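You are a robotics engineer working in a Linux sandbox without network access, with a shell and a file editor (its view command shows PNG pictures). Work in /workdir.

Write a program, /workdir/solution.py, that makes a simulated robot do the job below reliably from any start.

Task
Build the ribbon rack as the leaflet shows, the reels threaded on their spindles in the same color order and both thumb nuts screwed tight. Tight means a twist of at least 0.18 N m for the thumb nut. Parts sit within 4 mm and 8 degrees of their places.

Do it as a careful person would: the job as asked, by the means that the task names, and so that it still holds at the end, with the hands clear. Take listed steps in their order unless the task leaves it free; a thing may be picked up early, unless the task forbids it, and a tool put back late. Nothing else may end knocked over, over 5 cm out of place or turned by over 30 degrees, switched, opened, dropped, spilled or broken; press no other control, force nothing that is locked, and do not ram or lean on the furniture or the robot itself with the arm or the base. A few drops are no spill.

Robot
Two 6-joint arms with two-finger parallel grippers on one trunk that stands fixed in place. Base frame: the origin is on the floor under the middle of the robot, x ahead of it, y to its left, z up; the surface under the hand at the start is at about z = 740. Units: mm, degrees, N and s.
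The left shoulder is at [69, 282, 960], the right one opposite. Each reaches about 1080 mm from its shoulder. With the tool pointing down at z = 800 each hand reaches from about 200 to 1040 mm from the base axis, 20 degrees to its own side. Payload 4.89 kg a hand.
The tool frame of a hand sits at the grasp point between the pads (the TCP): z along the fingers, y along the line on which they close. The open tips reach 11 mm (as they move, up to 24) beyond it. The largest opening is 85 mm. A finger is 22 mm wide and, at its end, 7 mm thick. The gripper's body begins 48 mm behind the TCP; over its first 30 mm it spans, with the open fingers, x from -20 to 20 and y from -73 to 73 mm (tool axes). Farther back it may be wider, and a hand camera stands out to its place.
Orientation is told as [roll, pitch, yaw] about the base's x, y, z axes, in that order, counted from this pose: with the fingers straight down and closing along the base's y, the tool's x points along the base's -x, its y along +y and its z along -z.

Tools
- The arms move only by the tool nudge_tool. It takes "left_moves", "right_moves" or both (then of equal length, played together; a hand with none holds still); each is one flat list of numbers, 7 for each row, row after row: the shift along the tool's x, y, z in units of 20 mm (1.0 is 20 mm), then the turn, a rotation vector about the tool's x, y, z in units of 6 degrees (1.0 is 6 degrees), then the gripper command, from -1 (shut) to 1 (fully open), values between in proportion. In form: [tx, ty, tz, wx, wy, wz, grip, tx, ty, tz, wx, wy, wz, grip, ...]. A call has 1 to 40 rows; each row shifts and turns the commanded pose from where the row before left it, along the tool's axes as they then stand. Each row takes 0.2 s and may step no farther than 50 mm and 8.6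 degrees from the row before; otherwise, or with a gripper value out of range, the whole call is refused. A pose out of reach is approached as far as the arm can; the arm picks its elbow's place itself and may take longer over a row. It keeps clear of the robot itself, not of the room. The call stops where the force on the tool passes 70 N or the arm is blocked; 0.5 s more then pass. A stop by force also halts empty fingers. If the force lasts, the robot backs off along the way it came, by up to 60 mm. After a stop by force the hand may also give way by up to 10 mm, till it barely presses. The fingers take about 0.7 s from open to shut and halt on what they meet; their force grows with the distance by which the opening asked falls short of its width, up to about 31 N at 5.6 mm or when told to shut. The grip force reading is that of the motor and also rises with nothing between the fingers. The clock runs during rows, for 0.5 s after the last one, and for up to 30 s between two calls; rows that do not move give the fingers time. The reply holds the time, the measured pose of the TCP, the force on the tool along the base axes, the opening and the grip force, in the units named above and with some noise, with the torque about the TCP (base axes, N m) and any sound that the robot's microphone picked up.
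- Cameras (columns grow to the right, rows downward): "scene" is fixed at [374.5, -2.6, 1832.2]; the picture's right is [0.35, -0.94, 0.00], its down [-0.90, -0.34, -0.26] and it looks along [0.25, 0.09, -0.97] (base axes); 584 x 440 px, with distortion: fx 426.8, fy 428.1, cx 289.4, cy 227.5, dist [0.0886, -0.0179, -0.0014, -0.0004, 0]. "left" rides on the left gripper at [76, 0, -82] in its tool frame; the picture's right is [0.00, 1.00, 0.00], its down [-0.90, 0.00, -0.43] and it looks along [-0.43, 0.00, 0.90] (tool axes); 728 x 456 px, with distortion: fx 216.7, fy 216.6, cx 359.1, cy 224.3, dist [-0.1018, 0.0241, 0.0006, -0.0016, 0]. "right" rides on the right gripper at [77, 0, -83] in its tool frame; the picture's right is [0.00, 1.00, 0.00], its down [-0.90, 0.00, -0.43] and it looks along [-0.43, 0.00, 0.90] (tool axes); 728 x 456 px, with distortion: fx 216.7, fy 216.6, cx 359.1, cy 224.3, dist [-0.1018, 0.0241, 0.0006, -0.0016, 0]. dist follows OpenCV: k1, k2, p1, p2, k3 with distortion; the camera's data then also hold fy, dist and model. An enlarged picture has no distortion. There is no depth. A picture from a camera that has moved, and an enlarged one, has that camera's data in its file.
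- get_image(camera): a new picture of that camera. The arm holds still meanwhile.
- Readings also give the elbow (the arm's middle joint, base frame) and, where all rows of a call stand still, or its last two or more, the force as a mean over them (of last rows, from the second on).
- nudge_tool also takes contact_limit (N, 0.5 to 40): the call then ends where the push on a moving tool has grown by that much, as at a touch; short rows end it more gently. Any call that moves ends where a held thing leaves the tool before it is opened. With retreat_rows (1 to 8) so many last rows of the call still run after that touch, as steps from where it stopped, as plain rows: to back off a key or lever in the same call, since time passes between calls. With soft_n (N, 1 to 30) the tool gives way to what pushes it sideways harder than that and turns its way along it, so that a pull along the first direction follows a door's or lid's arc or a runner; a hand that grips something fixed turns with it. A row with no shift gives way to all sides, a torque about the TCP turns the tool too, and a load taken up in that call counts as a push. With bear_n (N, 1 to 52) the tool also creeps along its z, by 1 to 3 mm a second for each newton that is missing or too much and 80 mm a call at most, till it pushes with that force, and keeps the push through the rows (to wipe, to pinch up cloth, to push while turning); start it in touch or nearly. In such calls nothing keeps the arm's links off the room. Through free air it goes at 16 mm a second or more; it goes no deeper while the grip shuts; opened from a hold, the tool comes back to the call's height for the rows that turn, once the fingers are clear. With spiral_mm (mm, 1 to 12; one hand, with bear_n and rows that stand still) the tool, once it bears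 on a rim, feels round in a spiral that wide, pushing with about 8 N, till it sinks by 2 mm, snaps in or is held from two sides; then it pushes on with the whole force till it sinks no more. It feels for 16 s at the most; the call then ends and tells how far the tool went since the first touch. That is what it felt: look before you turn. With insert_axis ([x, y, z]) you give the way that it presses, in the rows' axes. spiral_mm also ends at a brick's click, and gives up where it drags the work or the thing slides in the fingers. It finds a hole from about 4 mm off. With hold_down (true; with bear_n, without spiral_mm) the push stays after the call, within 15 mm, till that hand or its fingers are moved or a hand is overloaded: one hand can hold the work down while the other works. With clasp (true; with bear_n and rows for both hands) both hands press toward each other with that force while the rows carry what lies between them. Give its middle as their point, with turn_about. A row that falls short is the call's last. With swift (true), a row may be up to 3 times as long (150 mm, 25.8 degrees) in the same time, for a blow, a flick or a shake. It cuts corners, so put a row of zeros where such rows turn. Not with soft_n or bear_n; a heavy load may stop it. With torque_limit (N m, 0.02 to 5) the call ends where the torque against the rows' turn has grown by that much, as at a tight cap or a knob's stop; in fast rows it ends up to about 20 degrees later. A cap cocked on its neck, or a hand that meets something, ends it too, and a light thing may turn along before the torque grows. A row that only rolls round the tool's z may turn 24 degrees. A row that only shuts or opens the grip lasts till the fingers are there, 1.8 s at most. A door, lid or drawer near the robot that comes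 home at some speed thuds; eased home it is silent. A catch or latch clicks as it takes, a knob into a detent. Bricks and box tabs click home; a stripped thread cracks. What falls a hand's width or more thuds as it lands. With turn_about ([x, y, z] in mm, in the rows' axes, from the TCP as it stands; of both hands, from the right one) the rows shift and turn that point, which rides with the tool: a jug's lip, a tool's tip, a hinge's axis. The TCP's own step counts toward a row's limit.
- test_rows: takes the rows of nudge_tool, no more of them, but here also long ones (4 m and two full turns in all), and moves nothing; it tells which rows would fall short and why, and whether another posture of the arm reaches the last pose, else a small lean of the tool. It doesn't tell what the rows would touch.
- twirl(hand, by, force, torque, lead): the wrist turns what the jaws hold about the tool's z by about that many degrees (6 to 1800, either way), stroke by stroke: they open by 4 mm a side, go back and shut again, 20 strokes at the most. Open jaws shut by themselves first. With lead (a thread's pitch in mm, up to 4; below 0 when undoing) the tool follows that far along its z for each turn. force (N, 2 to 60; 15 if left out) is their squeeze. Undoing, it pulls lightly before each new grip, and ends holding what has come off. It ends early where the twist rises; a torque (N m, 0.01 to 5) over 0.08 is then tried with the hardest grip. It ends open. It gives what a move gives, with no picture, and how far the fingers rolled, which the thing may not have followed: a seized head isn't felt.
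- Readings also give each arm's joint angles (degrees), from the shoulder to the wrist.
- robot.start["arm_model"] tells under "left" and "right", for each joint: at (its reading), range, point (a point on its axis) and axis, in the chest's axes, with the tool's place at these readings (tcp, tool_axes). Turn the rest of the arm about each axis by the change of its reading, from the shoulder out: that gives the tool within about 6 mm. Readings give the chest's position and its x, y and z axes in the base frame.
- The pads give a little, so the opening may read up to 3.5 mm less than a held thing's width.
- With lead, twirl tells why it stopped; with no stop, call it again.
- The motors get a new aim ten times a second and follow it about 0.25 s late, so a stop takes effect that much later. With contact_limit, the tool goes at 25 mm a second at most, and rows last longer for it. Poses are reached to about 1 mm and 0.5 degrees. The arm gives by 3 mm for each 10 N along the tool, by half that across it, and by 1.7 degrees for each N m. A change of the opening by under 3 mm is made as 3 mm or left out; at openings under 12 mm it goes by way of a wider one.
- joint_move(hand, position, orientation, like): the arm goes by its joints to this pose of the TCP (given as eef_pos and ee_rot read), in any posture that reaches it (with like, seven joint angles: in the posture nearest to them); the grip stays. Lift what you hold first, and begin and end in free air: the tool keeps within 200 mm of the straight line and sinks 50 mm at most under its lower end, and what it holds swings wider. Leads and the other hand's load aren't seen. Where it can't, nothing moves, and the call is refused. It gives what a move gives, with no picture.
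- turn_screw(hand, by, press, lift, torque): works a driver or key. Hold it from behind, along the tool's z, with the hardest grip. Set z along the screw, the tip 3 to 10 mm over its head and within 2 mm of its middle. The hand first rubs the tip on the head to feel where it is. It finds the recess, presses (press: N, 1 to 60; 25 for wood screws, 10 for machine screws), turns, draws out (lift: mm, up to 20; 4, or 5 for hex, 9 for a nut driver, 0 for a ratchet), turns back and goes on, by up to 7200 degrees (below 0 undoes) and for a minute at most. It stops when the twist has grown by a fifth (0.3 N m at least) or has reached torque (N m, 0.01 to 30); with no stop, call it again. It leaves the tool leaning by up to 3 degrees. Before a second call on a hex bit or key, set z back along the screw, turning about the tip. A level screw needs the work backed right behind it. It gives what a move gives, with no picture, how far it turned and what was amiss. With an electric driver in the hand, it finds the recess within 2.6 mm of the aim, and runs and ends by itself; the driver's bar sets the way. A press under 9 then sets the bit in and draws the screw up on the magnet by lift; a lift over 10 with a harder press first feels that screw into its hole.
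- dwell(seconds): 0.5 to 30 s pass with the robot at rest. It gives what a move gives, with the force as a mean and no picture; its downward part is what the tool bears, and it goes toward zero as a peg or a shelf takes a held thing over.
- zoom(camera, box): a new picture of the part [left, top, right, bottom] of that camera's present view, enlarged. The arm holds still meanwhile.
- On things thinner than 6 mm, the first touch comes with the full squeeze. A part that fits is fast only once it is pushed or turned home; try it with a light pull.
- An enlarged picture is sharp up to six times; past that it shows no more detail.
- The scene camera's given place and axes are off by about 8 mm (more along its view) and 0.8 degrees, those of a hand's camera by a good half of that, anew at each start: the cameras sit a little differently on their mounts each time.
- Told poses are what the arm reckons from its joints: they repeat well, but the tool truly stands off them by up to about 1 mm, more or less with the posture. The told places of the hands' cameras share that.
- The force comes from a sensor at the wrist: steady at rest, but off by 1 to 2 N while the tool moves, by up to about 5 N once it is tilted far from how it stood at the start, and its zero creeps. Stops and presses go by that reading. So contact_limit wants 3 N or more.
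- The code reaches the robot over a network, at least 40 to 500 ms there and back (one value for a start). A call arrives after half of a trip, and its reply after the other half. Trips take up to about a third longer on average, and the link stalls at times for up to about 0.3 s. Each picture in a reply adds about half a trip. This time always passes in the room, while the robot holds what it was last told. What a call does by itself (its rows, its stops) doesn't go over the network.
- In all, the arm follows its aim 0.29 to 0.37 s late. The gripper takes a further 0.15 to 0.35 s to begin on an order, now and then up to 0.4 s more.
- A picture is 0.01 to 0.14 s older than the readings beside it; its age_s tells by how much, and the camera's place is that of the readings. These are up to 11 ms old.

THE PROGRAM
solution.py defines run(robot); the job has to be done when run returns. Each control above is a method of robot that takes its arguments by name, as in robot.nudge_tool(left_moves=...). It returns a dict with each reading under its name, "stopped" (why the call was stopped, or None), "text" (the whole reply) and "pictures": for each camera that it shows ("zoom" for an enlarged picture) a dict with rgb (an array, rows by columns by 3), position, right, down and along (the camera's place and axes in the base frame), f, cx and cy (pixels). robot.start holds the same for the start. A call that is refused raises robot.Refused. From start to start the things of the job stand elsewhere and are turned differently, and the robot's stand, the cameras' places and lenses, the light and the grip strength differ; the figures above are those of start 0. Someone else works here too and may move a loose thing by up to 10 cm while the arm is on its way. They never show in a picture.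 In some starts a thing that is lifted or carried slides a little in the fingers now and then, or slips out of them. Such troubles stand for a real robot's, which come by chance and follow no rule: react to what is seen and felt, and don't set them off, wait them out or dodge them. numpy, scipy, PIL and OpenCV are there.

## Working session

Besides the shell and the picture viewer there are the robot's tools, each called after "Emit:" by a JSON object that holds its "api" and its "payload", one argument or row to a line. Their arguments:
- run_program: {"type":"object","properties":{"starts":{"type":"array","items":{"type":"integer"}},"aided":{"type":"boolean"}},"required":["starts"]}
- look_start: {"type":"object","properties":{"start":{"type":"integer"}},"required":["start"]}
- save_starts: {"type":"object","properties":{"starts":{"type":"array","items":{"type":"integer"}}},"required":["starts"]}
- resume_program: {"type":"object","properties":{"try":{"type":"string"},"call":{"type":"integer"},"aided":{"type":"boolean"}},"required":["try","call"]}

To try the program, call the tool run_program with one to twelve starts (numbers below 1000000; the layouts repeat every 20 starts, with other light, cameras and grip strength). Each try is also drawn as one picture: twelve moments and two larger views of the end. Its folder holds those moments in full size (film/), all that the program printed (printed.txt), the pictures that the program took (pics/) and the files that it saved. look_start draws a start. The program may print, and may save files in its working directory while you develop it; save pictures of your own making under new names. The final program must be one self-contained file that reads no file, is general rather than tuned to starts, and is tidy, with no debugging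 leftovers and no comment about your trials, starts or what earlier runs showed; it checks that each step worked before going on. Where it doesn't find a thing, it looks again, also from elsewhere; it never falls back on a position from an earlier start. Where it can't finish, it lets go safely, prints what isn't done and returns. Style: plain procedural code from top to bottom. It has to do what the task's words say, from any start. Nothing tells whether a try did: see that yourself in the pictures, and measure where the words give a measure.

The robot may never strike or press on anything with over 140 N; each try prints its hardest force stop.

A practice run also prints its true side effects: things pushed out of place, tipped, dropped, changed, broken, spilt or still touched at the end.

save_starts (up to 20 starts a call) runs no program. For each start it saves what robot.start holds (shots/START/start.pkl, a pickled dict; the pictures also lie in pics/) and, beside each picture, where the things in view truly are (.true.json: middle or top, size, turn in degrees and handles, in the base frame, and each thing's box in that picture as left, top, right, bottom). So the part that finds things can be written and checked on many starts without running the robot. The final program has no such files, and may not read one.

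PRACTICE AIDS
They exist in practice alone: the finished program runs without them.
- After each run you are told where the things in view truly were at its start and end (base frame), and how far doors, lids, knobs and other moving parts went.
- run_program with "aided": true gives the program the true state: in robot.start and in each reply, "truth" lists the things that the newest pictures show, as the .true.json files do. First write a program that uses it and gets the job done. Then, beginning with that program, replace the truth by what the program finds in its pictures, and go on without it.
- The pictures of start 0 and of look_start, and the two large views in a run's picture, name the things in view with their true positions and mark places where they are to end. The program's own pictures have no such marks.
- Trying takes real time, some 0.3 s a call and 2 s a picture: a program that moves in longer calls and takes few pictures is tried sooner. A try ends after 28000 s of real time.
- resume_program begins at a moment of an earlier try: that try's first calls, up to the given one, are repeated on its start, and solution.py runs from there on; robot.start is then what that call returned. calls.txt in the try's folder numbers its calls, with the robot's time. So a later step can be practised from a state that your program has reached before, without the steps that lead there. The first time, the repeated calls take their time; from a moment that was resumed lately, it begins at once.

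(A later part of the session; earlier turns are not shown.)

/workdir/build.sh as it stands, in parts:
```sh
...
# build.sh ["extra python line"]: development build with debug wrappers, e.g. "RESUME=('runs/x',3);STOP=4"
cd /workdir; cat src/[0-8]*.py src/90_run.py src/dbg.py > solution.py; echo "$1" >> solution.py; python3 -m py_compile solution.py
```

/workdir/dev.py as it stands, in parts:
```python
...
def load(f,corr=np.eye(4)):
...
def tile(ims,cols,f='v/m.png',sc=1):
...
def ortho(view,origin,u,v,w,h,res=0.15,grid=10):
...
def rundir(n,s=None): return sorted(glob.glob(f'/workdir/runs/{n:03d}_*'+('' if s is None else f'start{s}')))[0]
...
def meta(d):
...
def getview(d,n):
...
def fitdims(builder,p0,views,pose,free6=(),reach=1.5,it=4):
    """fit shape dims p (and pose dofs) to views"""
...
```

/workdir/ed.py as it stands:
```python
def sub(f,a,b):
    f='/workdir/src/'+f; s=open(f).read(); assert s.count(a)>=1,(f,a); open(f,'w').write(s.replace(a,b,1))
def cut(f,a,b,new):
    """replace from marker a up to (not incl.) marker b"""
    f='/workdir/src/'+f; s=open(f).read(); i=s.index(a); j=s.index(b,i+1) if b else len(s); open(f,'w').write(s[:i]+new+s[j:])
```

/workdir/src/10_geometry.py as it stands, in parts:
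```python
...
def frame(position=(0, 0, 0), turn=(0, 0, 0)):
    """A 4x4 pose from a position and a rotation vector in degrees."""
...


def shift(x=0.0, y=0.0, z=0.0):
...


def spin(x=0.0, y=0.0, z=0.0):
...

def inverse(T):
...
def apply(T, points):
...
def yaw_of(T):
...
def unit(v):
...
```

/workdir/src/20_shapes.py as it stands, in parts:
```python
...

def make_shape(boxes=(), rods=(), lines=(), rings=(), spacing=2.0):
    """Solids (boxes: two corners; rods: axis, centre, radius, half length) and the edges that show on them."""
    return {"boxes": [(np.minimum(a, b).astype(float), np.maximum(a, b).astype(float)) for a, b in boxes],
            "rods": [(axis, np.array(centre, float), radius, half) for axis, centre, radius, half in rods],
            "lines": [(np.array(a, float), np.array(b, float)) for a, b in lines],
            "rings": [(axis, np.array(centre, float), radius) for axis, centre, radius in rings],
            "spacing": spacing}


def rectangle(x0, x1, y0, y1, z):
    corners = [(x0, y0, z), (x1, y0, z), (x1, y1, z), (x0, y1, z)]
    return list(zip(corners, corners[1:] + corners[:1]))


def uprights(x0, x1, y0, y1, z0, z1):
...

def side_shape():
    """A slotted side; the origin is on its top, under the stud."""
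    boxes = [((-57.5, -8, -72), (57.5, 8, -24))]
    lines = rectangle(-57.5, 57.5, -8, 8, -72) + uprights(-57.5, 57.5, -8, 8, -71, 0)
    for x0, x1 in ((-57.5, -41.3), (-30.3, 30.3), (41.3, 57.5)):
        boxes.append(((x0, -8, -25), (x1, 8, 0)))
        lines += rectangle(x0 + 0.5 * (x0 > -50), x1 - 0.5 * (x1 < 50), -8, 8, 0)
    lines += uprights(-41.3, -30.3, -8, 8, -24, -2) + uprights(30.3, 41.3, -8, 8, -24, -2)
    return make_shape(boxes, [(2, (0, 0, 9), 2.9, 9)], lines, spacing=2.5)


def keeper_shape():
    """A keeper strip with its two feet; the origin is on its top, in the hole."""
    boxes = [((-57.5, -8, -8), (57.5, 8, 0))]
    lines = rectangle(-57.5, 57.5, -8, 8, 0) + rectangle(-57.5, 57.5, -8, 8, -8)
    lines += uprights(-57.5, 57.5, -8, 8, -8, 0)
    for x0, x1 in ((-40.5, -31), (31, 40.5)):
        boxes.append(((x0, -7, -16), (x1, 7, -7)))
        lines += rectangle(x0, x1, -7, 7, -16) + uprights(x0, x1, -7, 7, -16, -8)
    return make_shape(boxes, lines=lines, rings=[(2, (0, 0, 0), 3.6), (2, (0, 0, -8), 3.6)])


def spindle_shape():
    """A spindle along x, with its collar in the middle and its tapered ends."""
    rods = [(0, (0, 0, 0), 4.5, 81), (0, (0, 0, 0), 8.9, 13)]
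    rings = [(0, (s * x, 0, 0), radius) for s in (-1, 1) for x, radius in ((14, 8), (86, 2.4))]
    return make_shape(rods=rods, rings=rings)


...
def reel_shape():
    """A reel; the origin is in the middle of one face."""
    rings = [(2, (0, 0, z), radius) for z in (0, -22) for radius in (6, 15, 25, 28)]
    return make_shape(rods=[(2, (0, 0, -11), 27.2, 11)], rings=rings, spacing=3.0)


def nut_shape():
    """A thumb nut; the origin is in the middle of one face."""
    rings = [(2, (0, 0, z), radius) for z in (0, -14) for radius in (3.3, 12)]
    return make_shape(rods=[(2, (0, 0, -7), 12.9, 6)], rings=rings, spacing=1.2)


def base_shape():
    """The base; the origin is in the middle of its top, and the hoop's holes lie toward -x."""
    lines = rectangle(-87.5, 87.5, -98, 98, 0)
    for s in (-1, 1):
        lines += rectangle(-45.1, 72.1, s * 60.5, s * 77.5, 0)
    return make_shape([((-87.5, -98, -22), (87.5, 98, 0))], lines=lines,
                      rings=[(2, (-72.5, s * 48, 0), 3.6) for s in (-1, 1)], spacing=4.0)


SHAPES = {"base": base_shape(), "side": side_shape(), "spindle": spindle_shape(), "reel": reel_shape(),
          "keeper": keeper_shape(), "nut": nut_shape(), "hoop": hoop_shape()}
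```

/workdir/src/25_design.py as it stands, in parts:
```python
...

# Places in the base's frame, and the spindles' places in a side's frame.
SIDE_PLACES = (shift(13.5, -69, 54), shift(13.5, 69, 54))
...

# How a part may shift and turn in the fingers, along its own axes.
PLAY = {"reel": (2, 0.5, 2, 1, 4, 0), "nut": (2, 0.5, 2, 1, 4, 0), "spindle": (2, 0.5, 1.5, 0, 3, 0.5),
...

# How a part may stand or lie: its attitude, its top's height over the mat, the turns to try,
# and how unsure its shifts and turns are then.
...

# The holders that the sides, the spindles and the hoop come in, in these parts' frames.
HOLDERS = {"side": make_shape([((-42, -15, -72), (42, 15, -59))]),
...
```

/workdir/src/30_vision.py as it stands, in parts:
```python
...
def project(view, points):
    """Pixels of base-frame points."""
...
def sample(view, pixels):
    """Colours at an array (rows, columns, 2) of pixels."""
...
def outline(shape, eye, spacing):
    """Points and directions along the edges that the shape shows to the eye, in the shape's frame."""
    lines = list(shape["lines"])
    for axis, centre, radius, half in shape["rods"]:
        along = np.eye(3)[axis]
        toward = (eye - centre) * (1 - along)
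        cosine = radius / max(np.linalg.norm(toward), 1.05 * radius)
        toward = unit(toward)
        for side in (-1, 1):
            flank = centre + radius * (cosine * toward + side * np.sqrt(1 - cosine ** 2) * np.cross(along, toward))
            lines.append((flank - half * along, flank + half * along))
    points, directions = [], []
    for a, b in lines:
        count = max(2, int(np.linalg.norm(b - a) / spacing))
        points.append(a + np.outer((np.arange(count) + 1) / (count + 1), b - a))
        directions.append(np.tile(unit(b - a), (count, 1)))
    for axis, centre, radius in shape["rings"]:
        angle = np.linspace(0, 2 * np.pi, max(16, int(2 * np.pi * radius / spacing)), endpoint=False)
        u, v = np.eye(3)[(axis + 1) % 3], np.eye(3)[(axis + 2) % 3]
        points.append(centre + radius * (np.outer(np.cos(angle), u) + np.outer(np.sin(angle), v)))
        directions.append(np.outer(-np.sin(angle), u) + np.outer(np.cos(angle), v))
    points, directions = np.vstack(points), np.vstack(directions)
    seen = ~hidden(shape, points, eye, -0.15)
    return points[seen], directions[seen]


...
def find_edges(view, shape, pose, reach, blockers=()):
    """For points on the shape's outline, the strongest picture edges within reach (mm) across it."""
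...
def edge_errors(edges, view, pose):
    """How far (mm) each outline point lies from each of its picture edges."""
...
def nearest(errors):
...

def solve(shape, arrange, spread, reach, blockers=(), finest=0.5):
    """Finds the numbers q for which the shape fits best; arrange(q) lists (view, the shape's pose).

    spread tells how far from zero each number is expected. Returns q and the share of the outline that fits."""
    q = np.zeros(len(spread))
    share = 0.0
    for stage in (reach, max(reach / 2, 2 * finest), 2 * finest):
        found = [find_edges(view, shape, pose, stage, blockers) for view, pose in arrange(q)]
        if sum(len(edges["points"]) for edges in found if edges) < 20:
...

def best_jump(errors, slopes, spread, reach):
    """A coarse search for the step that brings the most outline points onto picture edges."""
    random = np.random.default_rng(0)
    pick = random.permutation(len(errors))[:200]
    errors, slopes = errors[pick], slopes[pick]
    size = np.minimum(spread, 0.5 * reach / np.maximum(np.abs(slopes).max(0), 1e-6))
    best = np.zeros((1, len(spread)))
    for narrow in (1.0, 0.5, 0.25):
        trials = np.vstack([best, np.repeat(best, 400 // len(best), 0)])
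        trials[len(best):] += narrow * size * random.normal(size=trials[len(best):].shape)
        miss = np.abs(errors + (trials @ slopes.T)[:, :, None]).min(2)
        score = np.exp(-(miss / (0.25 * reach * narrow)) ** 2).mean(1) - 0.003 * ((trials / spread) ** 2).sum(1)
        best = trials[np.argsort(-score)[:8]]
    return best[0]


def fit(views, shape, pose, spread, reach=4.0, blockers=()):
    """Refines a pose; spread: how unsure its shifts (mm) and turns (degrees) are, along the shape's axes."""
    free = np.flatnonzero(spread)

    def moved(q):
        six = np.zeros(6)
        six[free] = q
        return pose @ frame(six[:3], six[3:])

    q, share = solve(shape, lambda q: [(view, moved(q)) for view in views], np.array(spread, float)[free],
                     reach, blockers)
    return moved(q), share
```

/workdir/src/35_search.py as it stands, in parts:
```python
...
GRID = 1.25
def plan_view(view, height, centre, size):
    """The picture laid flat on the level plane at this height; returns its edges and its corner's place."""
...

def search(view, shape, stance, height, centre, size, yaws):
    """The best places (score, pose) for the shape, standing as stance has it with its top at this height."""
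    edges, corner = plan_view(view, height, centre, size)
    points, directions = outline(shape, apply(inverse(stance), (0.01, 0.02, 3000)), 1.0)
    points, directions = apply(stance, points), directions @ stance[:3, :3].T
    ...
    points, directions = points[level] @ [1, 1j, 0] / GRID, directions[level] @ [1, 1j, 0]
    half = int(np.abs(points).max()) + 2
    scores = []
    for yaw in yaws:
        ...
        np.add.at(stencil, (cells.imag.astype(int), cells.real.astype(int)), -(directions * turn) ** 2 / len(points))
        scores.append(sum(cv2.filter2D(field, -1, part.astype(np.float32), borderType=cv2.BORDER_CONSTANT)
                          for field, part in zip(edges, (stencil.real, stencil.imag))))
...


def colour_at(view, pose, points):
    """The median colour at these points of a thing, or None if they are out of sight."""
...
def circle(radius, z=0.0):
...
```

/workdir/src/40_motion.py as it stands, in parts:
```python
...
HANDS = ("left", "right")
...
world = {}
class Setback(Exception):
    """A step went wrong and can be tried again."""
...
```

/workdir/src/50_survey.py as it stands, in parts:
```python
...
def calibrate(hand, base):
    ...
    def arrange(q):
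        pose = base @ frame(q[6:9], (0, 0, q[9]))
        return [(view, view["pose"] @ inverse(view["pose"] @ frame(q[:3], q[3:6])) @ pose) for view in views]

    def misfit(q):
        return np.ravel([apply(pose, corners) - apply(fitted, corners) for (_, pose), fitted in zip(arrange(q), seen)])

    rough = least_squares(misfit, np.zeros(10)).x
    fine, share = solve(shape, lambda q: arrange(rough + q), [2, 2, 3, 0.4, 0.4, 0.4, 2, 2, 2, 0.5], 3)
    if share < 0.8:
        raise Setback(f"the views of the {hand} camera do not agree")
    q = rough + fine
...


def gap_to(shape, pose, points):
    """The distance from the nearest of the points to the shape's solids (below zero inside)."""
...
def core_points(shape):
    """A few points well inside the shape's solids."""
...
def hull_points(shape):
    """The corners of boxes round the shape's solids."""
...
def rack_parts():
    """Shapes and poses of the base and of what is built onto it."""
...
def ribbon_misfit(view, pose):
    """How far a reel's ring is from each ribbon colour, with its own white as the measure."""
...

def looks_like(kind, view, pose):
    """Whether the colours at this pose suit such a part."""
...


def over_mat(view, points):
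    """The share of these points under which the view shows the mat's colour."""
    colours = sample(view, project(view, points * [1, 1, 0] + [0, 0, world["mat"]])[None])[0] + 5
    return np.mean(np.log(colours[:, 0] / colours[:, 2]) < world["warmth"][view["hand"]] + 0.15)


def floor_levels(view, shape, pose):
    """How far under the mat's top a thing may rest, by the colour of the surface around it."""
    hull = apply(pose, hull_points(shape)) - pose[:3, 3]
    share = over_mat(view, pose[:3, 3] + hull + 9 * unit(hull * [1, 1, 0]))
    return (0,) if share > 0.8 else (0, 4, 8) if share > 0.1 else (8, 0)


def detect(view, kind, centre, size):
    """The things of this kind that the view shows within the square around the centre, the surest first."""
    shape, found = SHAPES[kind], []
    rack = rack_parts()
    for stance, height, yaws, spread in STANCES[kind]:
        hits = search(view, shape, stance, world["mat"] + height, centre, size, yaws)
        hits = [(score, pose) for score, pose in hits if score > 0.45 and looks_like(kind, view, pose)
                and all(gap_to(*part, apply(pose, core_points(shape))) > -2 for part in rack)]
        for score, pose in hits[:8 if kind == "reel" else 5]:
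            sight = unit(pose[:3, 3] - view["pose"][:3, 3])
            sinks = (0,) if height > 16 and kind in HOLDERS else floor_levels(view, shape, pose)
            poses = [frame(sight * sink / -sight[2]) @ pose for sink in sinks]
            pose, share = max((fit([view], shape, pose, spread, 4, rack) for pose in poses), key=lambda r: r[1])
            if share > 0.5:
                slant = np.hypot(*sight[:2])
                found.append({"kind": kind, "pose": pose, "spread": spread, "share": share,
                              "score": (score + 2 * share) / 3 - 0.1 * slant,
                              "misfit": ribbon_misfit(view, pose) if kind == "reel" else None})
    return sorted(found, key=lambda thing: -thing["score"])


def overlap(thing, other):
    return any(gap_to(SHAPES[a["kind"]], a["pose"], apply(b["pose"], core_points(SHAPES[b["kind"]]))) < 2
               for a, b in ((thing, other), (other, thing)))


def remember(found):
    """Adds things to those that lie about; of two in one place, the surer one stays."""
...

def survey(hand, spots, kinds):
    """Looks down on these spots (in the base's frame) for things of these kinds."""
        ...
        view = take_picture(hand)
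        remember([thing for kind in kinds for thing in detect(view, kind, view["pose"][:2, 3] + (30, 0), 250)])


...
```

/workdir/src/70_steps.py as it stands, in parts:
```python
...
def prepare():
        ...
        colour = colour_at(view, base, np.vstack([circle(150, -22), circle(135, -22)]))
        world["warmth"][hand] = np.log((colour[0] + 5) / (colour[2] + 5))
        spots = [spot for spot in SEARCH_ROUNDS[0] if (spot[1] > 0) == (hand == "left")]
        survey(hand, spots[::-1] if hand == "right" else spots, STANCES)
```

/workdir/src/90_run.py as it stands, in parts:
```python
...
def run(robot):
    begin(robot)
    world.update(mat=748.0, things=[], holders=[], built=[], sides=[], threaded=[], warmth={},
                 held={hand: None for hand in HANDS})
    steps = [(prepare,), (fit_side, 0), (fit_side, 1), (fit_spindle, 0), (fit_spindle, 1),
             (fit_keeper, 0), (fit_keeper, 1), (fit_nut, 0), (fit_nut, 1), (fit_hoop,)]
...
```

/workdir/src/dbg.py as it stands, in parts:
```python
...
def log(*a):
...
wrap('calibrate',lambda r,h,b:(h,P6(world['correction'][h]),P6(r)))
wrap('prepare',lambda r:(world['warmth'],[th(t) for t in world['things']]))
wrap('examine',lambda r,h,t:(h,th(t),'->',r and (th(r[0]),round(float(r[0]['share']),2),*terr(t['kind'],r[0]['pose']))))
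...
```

View /workdir/v/m.png

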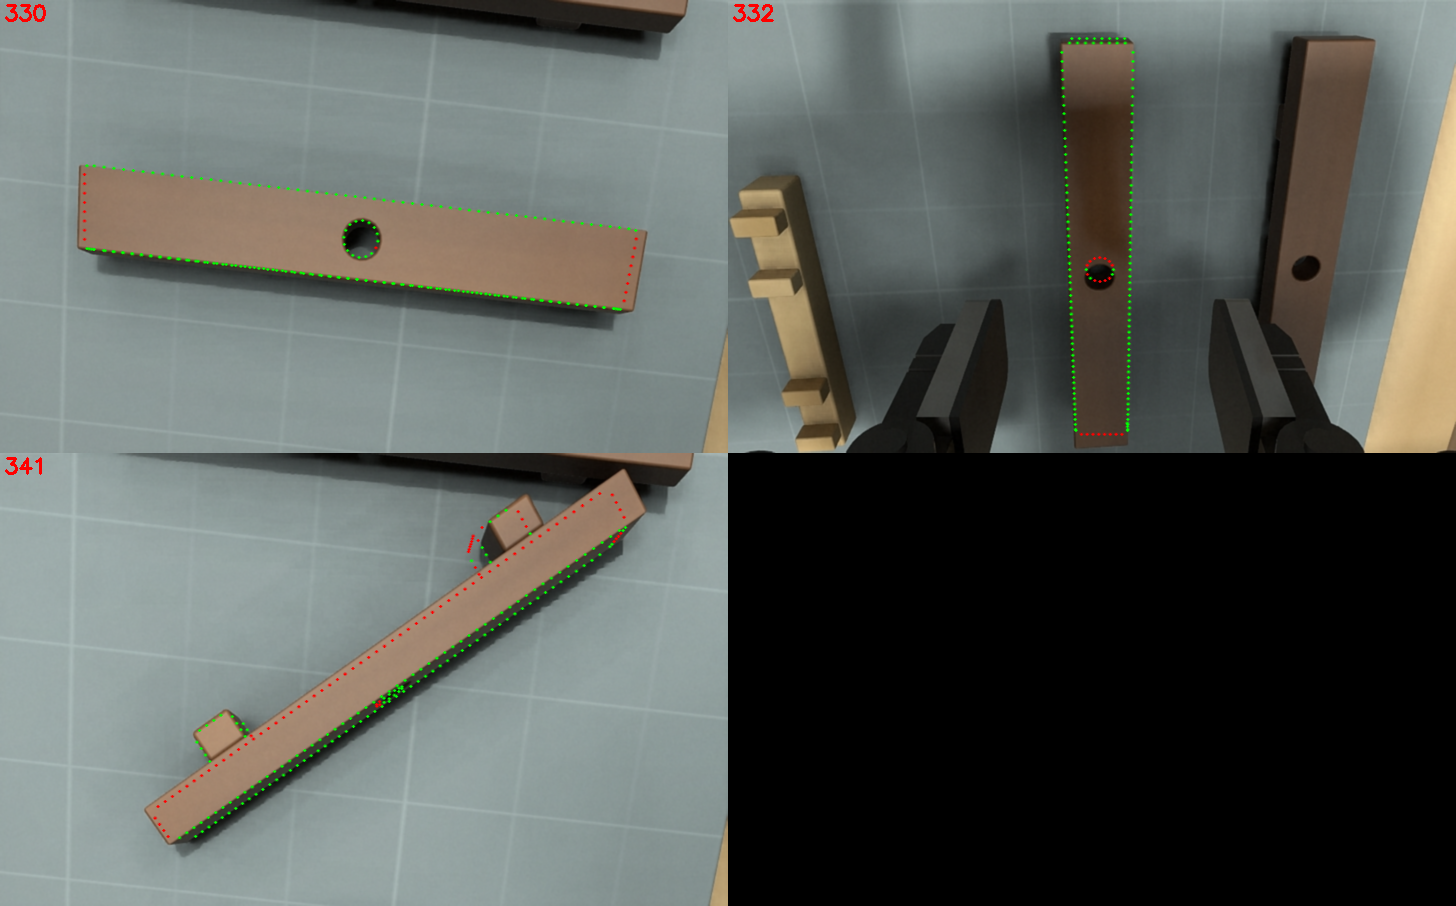

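```bash
cd /workdir && python3 - <<'E'
from ed import *
# ---- shapes
cut('20_shapes.py','def make_shape','def rectangle','''def make_shape(boxes=(), rods=(), lines=(), rings=(), spacing=2.0, round_about=None):
    """Solids (boxes: two corners; rods: axis, centre, radius, half length) and the edges that show on them."""
    return {"boxes": [(np.minimum(a, b).astype(float), np.maximum(a, b).astype(float)) for a, b in boxes],
            "rods": [(axis, np.array(centre, float), radius, half) for axis, centre, radius, half in rods],
            "lines": [(np.array(a, float), np.array(b, float)) for a, b in lines],
            "rings": [(axis, np.array(centre, float), radius) for axis, centre, radius in rings],
            "spacing": spacing, "free": np.array([True] * 3 + [axis != round_about for axis in range(3)])}


''')
sub('20_shapes.py','make_shape(rods=rods, rings=rings)','make_shape(rods=rods, rings=rings, round_about=0)')
sub('20_shapes.py','rings=rings, spacing=3.0)','rings=rings, spacing=3.0, round_about=2)')
sub('20_shapes.py','rings=rings, spacing=1.2)','rings=rings, spacing=1.2, round_about=2)')
sub('20_shapes.py','spacing=4.0)','spacing=2.0)')
sub('20_shapes.py','lines, spacing=2.5)','lines)')
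# ---- vision
sub('30_vision.py','count = max(2, int(np.linalg.norm(b - a) / spacing))','count = max(2, int(3 * np.linalg.norm(b - a) ** 0.6 / spacing))')
cut('30_vision.py','def solve(','def best_jump','''def solve(arrange, spread, reach, blockers=(), finest=0.5):
    """Finds the numbers q for which shapes fit their views best; arrange(q) lists (view, shape, pose).

    spread tells how far from zero each number is expected. Returns q and, for each entry of the list,
    which of its outline points lie on picture edges."""
    q = np.zeros(len(spread))
    for stage in (reach, max(reach / 2, 2 * finest), 2 * finest):
        scene = arrange(q)
        found = [find_edges(view, shape, pose, stage,
                            list(blockers) + [other[1:] for other in scene if other[0] is view and other[2] is not pose])
                 for view, shape, pose in scene]
        if sum(len(edges["points"]) for edges in found if edges) < 20:
            return q, [np.zeros(1, bool)] * len(scene)

        def errors_at(numbers):
            return np.vstack([edge_errors(edges, view, pose)
                              for edges, (view, _, pose) in zip(found, arrange(numbers)) if edges])

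        errors = errors_at(q)
        slopes = np.stack([(errors_at(q + step) - errors)[:, 0] / 0.01 for step in 0.01 * np.eye(len(q))], 1)
        step = np.zeros(len(q))
        if stage == reach:
            step = best_jump(errors, slopes, np.array(spread), reach)
        for width in np.geomspace(max(stage / 2, finest), max(stage / 5, finest), 6):
            error = nearest(errors + (slopes @ step)[:, None])
            weight = np.maximum(1 - (error / width) ** 2, 0) ** 2 / width ** 2
            prior = 1 / np.square(spread)
            step -= np.linalg.solve(slopes.T @ (weight[:, None] * slopes) + np.diag(prior),
                                    slopes.T @ (weight * error) + prior * (q + step))
        q = q + step
    return q, [np.abs(nearest(edge_errors(edges, view, pose))) < np.maximum(finest, 0.8 / edges["scale"])
               if edges else np.zeros(0, bool) for edges, (view, _, pose) in zip(found, arrange(q))]


''')
cut('30_vision.py','def fit(',None,'''def fit(views, shape, pose, spread, reach=4.0, blockers=()):
    """Refines a pose; spread: how unsure its shifts (mm) and turns (degrees) are, along the shape's axes.

    Returns the pose and the share of the outline that fits."""
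    free = np.flatnonzero(spread * shape["free"])

    def moved(q):
        six = np.zeros(6)
        six[free] = q
        return pose @ frame(six[:3], six[3:])

    q, hits = solve(lambda q: [(view, shape, moved(q)) for view in views], np.array(spread, float)[free],
                    reach, blockers)
    return moved(q), np.concatenate(hits).mean()
''')
cut('35_search.py','def search(','    half =','''def search(view, shape, stance, height, centre, size, yaws, band=1.5):
    """The best places (score, pose) for the shape as the stance turns it, by its edges within a band at this height."""
    edges, corner = plan_view(view, height, centre, size)
    eye = view["pose"][:3, 3] - (*centre[:2], height) if band > 2 else np.array([0.01, 0.02, 3000])
    scores = []
    for yaw in yaws:
        pose = spin(z=yaw) @ stance
        points, directions = outline(shape, apply(inverse(pose), eye), 1.0)
        points, ahead = apply(pose, points), apply(pose, points + directions)
        near = np.abs(points[:, 2]) < band
        points, ahead = ((eye + (p[near] - eye) * eye[2] / (eye[2] - p[near, 2:])) @ [1, 1j, 0] for p in (points, ahead))
        level = np.abs(ahead - points) > 0.5
        cells, directions = np.rint(points[level] / GRID), (ahead - points)[level]
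        half = int(np.abs(cells).max()) + 1
        stencil = np.zeros((2 * half + 1, 2 * half + 1), complex)
        np.add.at(stencil, (cells.imag.astype(int) + half, cells.real.astype(int) + half),
                  -(directions / np.abs(directions)) ** 2 / len(cells))
''')
cut('35_search.py','    half = int(np.abs(points).max()) + 2','        scores.append','')
sub('50_survey.py','return [(view, view["pose"] @ inverse(','return [(view, shape, view["pose"] @ inverse(')
sub('50_survey.py','''        return np.ravel([apply(pose, corners) - apply(fitted, corners) for (_, pose), fitted in zip(arrange(q), seen)])''','''        return np.ravel([apply(entry[2], corners) - apply(fitted, corners) for entry, fitted in zip(arrange(q), seen)])''')
sub('50_survey.py','''    fine, share = solve(shape, lambda q''','''    fine, hits = solve(lambda q''')
sub('50_survey.py','''    if share < 0.8:
        raise Setback(f"the views''','''    if np.concatenate(hits).mean() < 0.8:
        raise Setback(f"the views''')
E
python3 - <<'E'
from dev import *
d=rundir(13)
vs=[getview(d,330),getview(d,332)]
def b(L,W,r,H):
    return make_shape([((-L,-W,-H),(L,W,0))],lines=rectangle(-L,L,-W,W,0)+rectangle(-L,L,-W,W,-H),rings=[(2,(0,0,0),r)],spacing=1)
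p,s,P=fitdims(b,[58,8,3.6,8],vs,frame((630.7,345.4,764.4),(0,0,90)),(0,1,2,5)); print(p,s)
v=getview(d,341)
P=frame((621.5,346.4,764.4),(0,0,129))
hits=search(v,SHAPES['keeper'],shift(z=-8)@spin(x=90),764.4,(625,348),150,range(0,360,2)); print(hits[0][0],hits[0][1][:3,3],yaw_of(hits[0][1]))
P=hits[0][1]@spin(x=-90)@shift(z=8)
tile([ortho(v,P[:3,3],P[:3,0],-P[:3,1],130,40,0.1,5)],1)
E
```

```text
[57.91  7.87  3.64  8.34  0.16  0.53 -0.41 -0.03] 0.632262865843396
0.68624514 [628.75 350.5  756.4 ] 128.0
```

View /workdir/v/m.png

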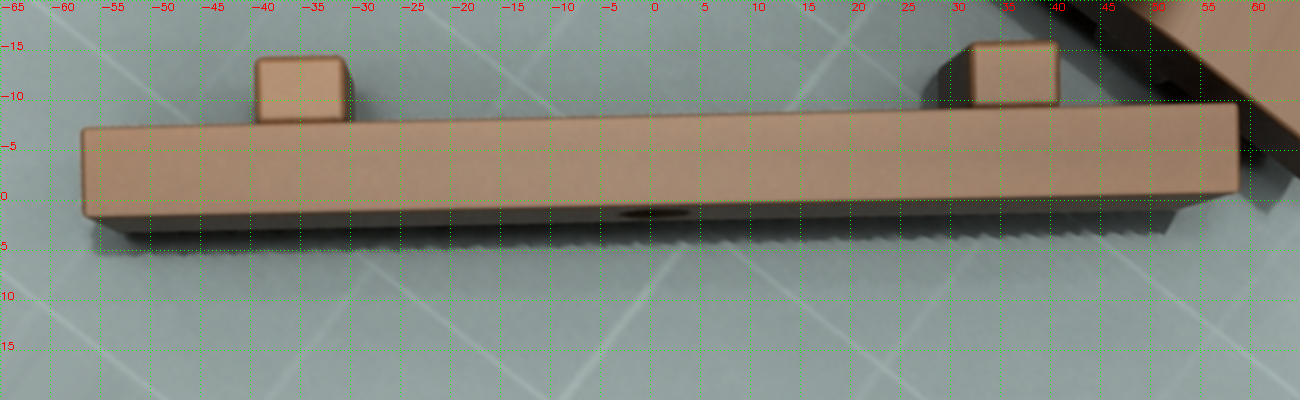

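```bash
cd /workdir && python3 - <<'E'
from ed import *
cut('20_shapes.py','def side_shape','def spindle_shape','''def side_shape():
    """A slotted side; the origin is on its top, under the stud."""
    boxes = [((-57.8, -7.9, -72), (57.8, 7.9, -24))]
    lines = rectangle(-57.8, 57.8, -7.9, 7.9, -72) + uprights(-57.8, 57.8, -7.9, 7.9, -72, 0)
    for x0, x1 in ((-57.8, -41.5), (-30.5, 30.5), (41.5, 57.8)):
        boxes.append(((x0, -7.9, -25), (x1, 7.9, 0)))
        lines += rectangle(x0 + 0.5 * (x0 > -50), x1 - 0.5 * (x1 < 50), -7.9, 7.9, 0)
    lines += uprights(-41.5, -30.5, -7.9, 7.9, -24, -2) + uprights(30.5, 41.5, -7.9, 7.9, -24, -2)
    return make_shape(boxes, [(2, (0, 0, 9), 2.9, 9)], lines)


def keeper_shape():
    """A keeper strip with its two feet; the origin is on its top, in the hole."""
    boxes = [((-57.9, -7.9, -9), (57.9, 7.9, 0))]
    lines = rectangle(-57.9, 57.9, -7.9, 7.9, 0) + rectangle(-57.9, 57.9, -7.9, 7.9, -9)
    lines += uprights(-57.9, 57.9, -7.9, 7.9, -9, 0)
    for x0, x1 in ((-40.5, -31.5), (31.5, 40.5)):
        boxes.append(((x0, -7, -15.5), (x1, 7, -8)))
        lines += rectangle(x0, x1, -7, 7, -15.5) + uprights(x0, x1, -7, 7, -15.5, -9)
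    return make_shape(boxes, lines=lines, rings=[(2, (0, 0, 0), 3.6), (2, (0, 0, -9), 3.6)])


''')
cut('25_design.py','# Places in the base','# How a part may shift','''# Places in the base's frame, and in a side's frame.
SIDE_PLACES = (shift(13.5, -69, 54), shift(13.5, 69, 54))
HOOP_PLACE = frame((-72.5, 0, 36), (0, 0, 90))
SPINDLE_SEATS = ((36, 0, -19.5), (-36, 0, -19.5))
KEEPER_PLACE = shift(z=9)
NUT_PLACE = shift(z=23)

# How a part is gripped, by the turn about its x that the hand comes from (0: from its top):
# its width, the opening that goes round it, and where the fingertips go.
GRIPS = {"side": {0: (16, 30, (0, 0, -32)), -90: (72, 83, (48, -6, -36))},
         "keeper": {0: (16, 25, (0, 0, -8)), -90: (15.5, 26, (39, -6, -7.7)), 180: (16, 26, (0, 0, -2))},
         "hoop": {0: (6, 20, (0, 0, -8)), -90: (6, 20, (31, -2.5, 0))},
         "spindle": {0: (18, 30, (0, 0, -12))}, "reel": {0: (56, 67, (0, 0, -16))}, "nut": {0: (26, 35, (0, 0, -9))}}

''')
cut('25_design.py','# How a part may stand','# The holders','''# How a part may rest, the usual way first: its attitude, the height over the mat at which its outline is
# sought, the band of heights that this outline spans, and the turns to try.
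ALL_ROUND, HALF_ROUND = range(0, 360, 4), range(0, 180, 4)
STANCES = {
    "reel": [(np.eye(4), 22, 1.5, [0]), (shift(y=-11) @ spin(x=90), 28, 30, range(0, 180, 8))],
    "nut": [(np.eye(4), 14, 1.5, [0]), (shift(y=-7) @ spin(x=90), 13, 15, range(0, 180, 10))],
    "side": [(np.eye(4), 72, 1.5, HALF_ROUND), (shift(0, -36, -8) @ spin(x=90), 16, 1.5, ALL_ROUND)],
    "spindle": [(np.eye(4), 17, 1.5, range(0, 180, 2)), (np.eye(4), 9, 1.5, range(0, 180, 2))],
    "hoop": [(np.eye(4), 50, 1.5, range(0, 180, 3)), (shift(y=-25) @ spin(x=90), 3, 1.5, ALL_ROUND)],
    "keeper": [(np.eye(4), 15.5, 1.5, HALF_ROUND), (shift(0, -8, -8) @ spin(x=90), 16, 1.5, ALL_ROUND),
               (shift(z=-9) @ spin(x=180), 9, 1.5, HALF_ROUND)],
}

# How unsure the shifts and turns of a resting part are, if it is level and if it may lean on something.
LEVEL, LEANING = (3, 3, 0.4, 0.3, 0.3, 2), (3, 3, 4, 6, 5, 2)

''')
cut('50_survey.py','def looks_like','def over_mat','''def tint(view, colour):
    """How much redder than green, and greener than blue, a colour is than the mat."""
    return -np.diff(np.log(colour + 5) - world["mat colour"][view["hand"]], axis=-1)


def looks_like(kind, view, pose):
    """Whether the colours at this pose suit such a part."""
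    along = np.linspace(-1, 1, 9)[:, None] * [1, 0, 0]
    body = core_points(SHAPES[kind])
    probes = {"reel": (circle(10.5), circle(20)), "nut": (circle(8), circle(0.8)),
              "spindle": (np.vstack([30 * along + (50, 0, 0), 30 * along - (50, 0, 0)]), 10 * along)}
    first, second = (colour_at(view, pose, points) for points in probes.get(kind, (body, body)))
    if first is None or second is None:
        return False
    red, yellow = tint(view, first)
    if kind == "reel":
        return pose[2, 2] < 0.5 or first.min() > 1.1 * second.min()
    if kind == "nut":
        return red + yellow > 0.7 or (pose[2, 2] > 0.5 and first.sum() > 1.1 * second.sum())
    if kind == "spindle":
        return first[1] > 1.15 * second[1] and tint(view, second).sum() > 0.25
    if kind == "keeper":
        return red > 0.1 and red > 0.7 * yellow
    return red + yellow > (0.55 if kind == "hoop" else 0.15)


''')
cut('50_survey.py','def over_mat','def overlap','''def over_mat(view, points):
    """The share of these points under which the view shows the mat's colour."""
    colours = sample(view, project(view, points * [1, 1, 0] + [0, 0, world["mat"]])[None])[0]
    return np.mean(tint(view, colours).sum(1) < 0.15)


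def in_own_axes(pose, spread):
    """Turns a spread along level axes into one along the axes of a thing at this pose."""
    turn = (spin(z=-yaw_of(pose)) @ pose)[:3, :3].T ** 2
    return np.sqrt(np.square(np.reshape(spread, (2, 3))) @ turn.T).ravel()


def settle(view, shape, pose, blockers):
    """Fits a shape that rests on the mat, on the table beside it or on something else, level or leaning."""
    hull = apply(pose, hull_points(shape)) - pose[:3, 3]
    on_mat = over_mat(view, pose[:3, 3] + hull + 9 * unit(hull * [1, 1, 0])) > 0.8
    sight = unit(pose[:3, 3] - view["pose"][:3, 3])
    trials = [(0, LEVEL, 0)] + [(8, LEVEL, 0.02), (4, LEANING, 0.07)] * (not on_mat)
    best = (0, None, 0, None)
    for sink, spread, doubt in trials + [(-3, LEANING, 0.1), (-12, LEANING, 0.1)]:
        if best[0] < 0.86 - doubt:
            start, spread = frame(sight * sink / -sight[2]) @ pose, in_own_axes(pose, spread)
            fitted, share = fit([view], shape, start, spread, 4, blockers)
            best = max(best, (share - doubt, fitted, share, spread), key=lambda trial: trial[0])
    return best[1:]


def detect(view, kind, centre, size, stances=3):
    """The things of this kind that the view shows within the square around the centre, the surest first."""
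    shape, found = SHAPES[kind], []
    rack = rack_parts()
    for stance, height, band, yaws in STANCES[kind][:stances]:
        count = 1 if band < 2 else int(np.ceil(size / 60))
        steps = (2 * np.arange(count) + 1 - count) * size / count
        hits = [hit for x in steps for y in steps for hit in search(
            view, shape, stance, world["mat"] + height, centre[:2] + (x, y), size / count + 30 * (count > 1), yaws, band)]
        hits = [(score, pose) for score, pose in sorted(hits, key=lambda hit: -hit[0])
                if score > 0.4 and looks_like(kind, view, pose)
                and all(gap_to(*part, apply(pose, core_points(shape))) > -2 for part in rack)]
        for score, pose in hits[:8 if kind == "reel" and band < 2 else 4]:
            pose, share, spread = settle(view, shape, pose, rack)
            if share > 0.5:
                slant = np.hypot(*unit(pose[:3, 3] - view["pose"][:3, 3])[:2])
                found.append({"kind": kind, "pose": pose, "spread": spread, "share": share,
                              "score": (score + 2 * share) / 3 - 0.1 * slant,
                              "misfit": ribbon_misfit(view, pose) if kind == "reel" and band < 2 else None})
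    return sorted(found, key=lambda thing: -thing["score"])


''')
sub('50_survey.py','def survey(hand, spots, kinds):','def survey(hand, spots, kinds, stances=3):')
sub('50_survey.py','(30, 0), 250)])','(30, 0), 250, stances)])')
sub('70_steps.py','''        world["warmth"][hand] = np.log((colour[0] + 5) / (colour[2] + 5))
''','''        world["mat colour"][hand] = np.log(colour + 5)
''')
sub('70_steps.py','else spots, STANCES)','else spots, STANCES, stances=1)')
sub('90_run.py','threaded=[], warmth={},\n                 held={hand: None for hand in HANDS})','threaded=[],\n                 held={hand: None for hand in HANDS})\n    world["mat colour"] = {}')
sub('dbg.py',"world['warmth'],","")
E
cat > t4.py <<'E'
from dev import *
import time,sys
def setw(d):
    world.clear(); world.update(pickle.load(open(d+'/world.pkl','rb')))
def th(t): return f"{t['kind']}{'/'+min(t['misfit'],key=t['misfit'].get) if t.get('misfit') else ''}@{t['pose'][0,3]:.0f},{t['pose'][1,3]:.0f},{t['pose'][2,3]:.0f} t{np.degrees(np.arccos(min(1,t['pose'][2,2]))):.0f} {t['score']:.2f}/{t['share']:.2f}"
if __name__=='__main__':
    d=rundir(7); setw(d); world['built']=[]; world['things']=[]
    v=getview(d,38); c=colour_at(v,np.eye(4),[(700,280,748),(680,300,748),(690,270,748)]); world['mat colour']={h:np.log(c+5) for h in HANDS}
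    ns=[m[1] for m in meta(d) if m[0]=='view' and 0<m[1]<=38]
    for n in [16,18,20,36,38]:
        v=getview(d,n); t=time.time()
        f=[x for k in STANCES for x in detect(v,k,v['pose'][:2,3]+(30,0),250,1)]; remember(f); print(n,round(time.time()-t,1),len(f))
    print([th(t) for t in world['things']])
    for n,k in ((18,'reel'),(36,'nut'),(36,'side'),(38,'keeper'),(36,'hoop'),(38,'spindle')):
        v=getview(d,n); t=time.time(); print(k,[th(x) for x in detect(v,k,v['pose'][:2,3]+(30,0),250)],round(time.time()-t,1))
    d=rundir(13)
    for n in (330,341): print([th(x) for x in detect(getview(d,n),'keeper',np.array([630,346]),85)])
E
python3 t4.py
```

```text
16 5.4 11
18 5.5 10
20 4.7 6
36 4.9 14
38 4.7 11
['reel/blue@590,-65,771 t0 0.88/0.88', 'reel/orange@553,-192,770 t0 0.86/0.85', 'reel/yellow@597,-369,770 t0 0.85/0.82', 'keeper@631,345,764 t0 0.92/1.00', 'reel/purple@664,-284,770 t0 0.82/0.78', 'nut@613,78,767 t10 0.91/0.94', 'hoop@586,184,798 t0 0.90/0.90', 'keeper@576,345,764 t0 0.89/0.98', 'reel/pink@723,-165,770 t0 0.79/0.83', 'reel/green@785,-264,770 t0 0.74/0.71', 'nut@674,189,778 t2 0.83/0.78', 'nut@676,189,759 t9 0.83/0.84', 'reel/black@699,-394,770 t0 0.73/0.64', 'spindle@766,336,765 t0 0.81/0.85', 'side@776,155,820 t0 0.79/0.84', 'spindle@767,386,765 t0 0.79/0.82', 'side@775,215,820 t0 0.72/0.79', 'reel/red@898,-262,762 t0 0.57/0.60', 'spindle@729,588,757 t0 0.63/0.61', 'hoop@696,553,811 t0 0.61/0.51', 'keeper@587,177,756 t0 0.55/0.58']
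reel ['reel/orange@553,-192,770 t0 0.86/0.85', 'reel/yellow@597,-368,770 t0 0.85/0.86', 'reel/purple@664,-284,770 t0 0.82/0.78', 'reel/blue@591,-65,770 t0 0.79/0.76', 'reel/pink@723,-166,770 t0 0.77/0.77', 'reel/green@785,-264,770 t0 0.74/0.71', 'reel@668,-15,776 t90 0.72/0.82', 'reel@669,32,776 t89 0.72/0.83', 'reel@669,13,776 t90 0.72/0.82', 'reel/black@697,-394,770 t0 0.71/0.67', 'reel@669,53,776 t90 0.71/0.81', 'reel/red@898,-262,762 t0 0.57/0.60'] 2.7
nut ['nut@613,78,767 t10 0.91/0.94', 'nut@674,189,778 t2 0.83/0.78', 'nut@791,155,763 t84 0.76/0.87', 'nut@612,66,753 t90 0.52/0.57', 'nut@616,82,761 t90 0.51/0.54', 'nut@811,142,754 t0 0.45/0.53'] 2.0
side ['side@776,155,820 t0 0.79/0.84', 'side@775,215,820 t0 0.72/0.79', 'side@761,215,814 t1 0.65/0.75', 'side@638,350,748 t90 0.49/0.60', 'side@600,195,812 t2 0.49/0.52', 'side@802,208,748 t90 0.44/0.51'] 2.7
keeper ['keeper@631,345,764 t0 0.92/1.00', 'keeper@576,344,764 t0 0.79/0.82', 'keeper@630,344,754 t177 0.76/0.78', 'keeper@588,186,760 t10 0.70/0.80', 'keeper@572,346,746 t169 0.67/0.66', 'keeper@588,199,760 t170 0.59/0.63', 'keeper@588,344,755 t101 0.47/0.50'] 3.4
hoop ['hoop@586,184,798 t0 0.90/0.90', 'hoop@803,161,795 t4 0.69/0.73'] 2.6
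spindle ['spindle@766,336,765 t0 0.81/0.85', 'spindle@767,386,765 t0 0.79/0.82', 'spindle@769,335,757 t0 0.78/0.81', 'spindle@769,386,757 t0 0.74/0.75', 'spindle@729,588,757 t0 0.63/0.61', 'spindle@729,587,757 t0 0.61/0.57'] 3.0
['keeper@631,346,764 t0 0.86/0.93', 'keeper@630,346,754 t175 0.70/0.77']
['keeper@628,352,756 t90 0.91/1.00', 'keeper@624,349,764 t0 0.53/0.56']
```

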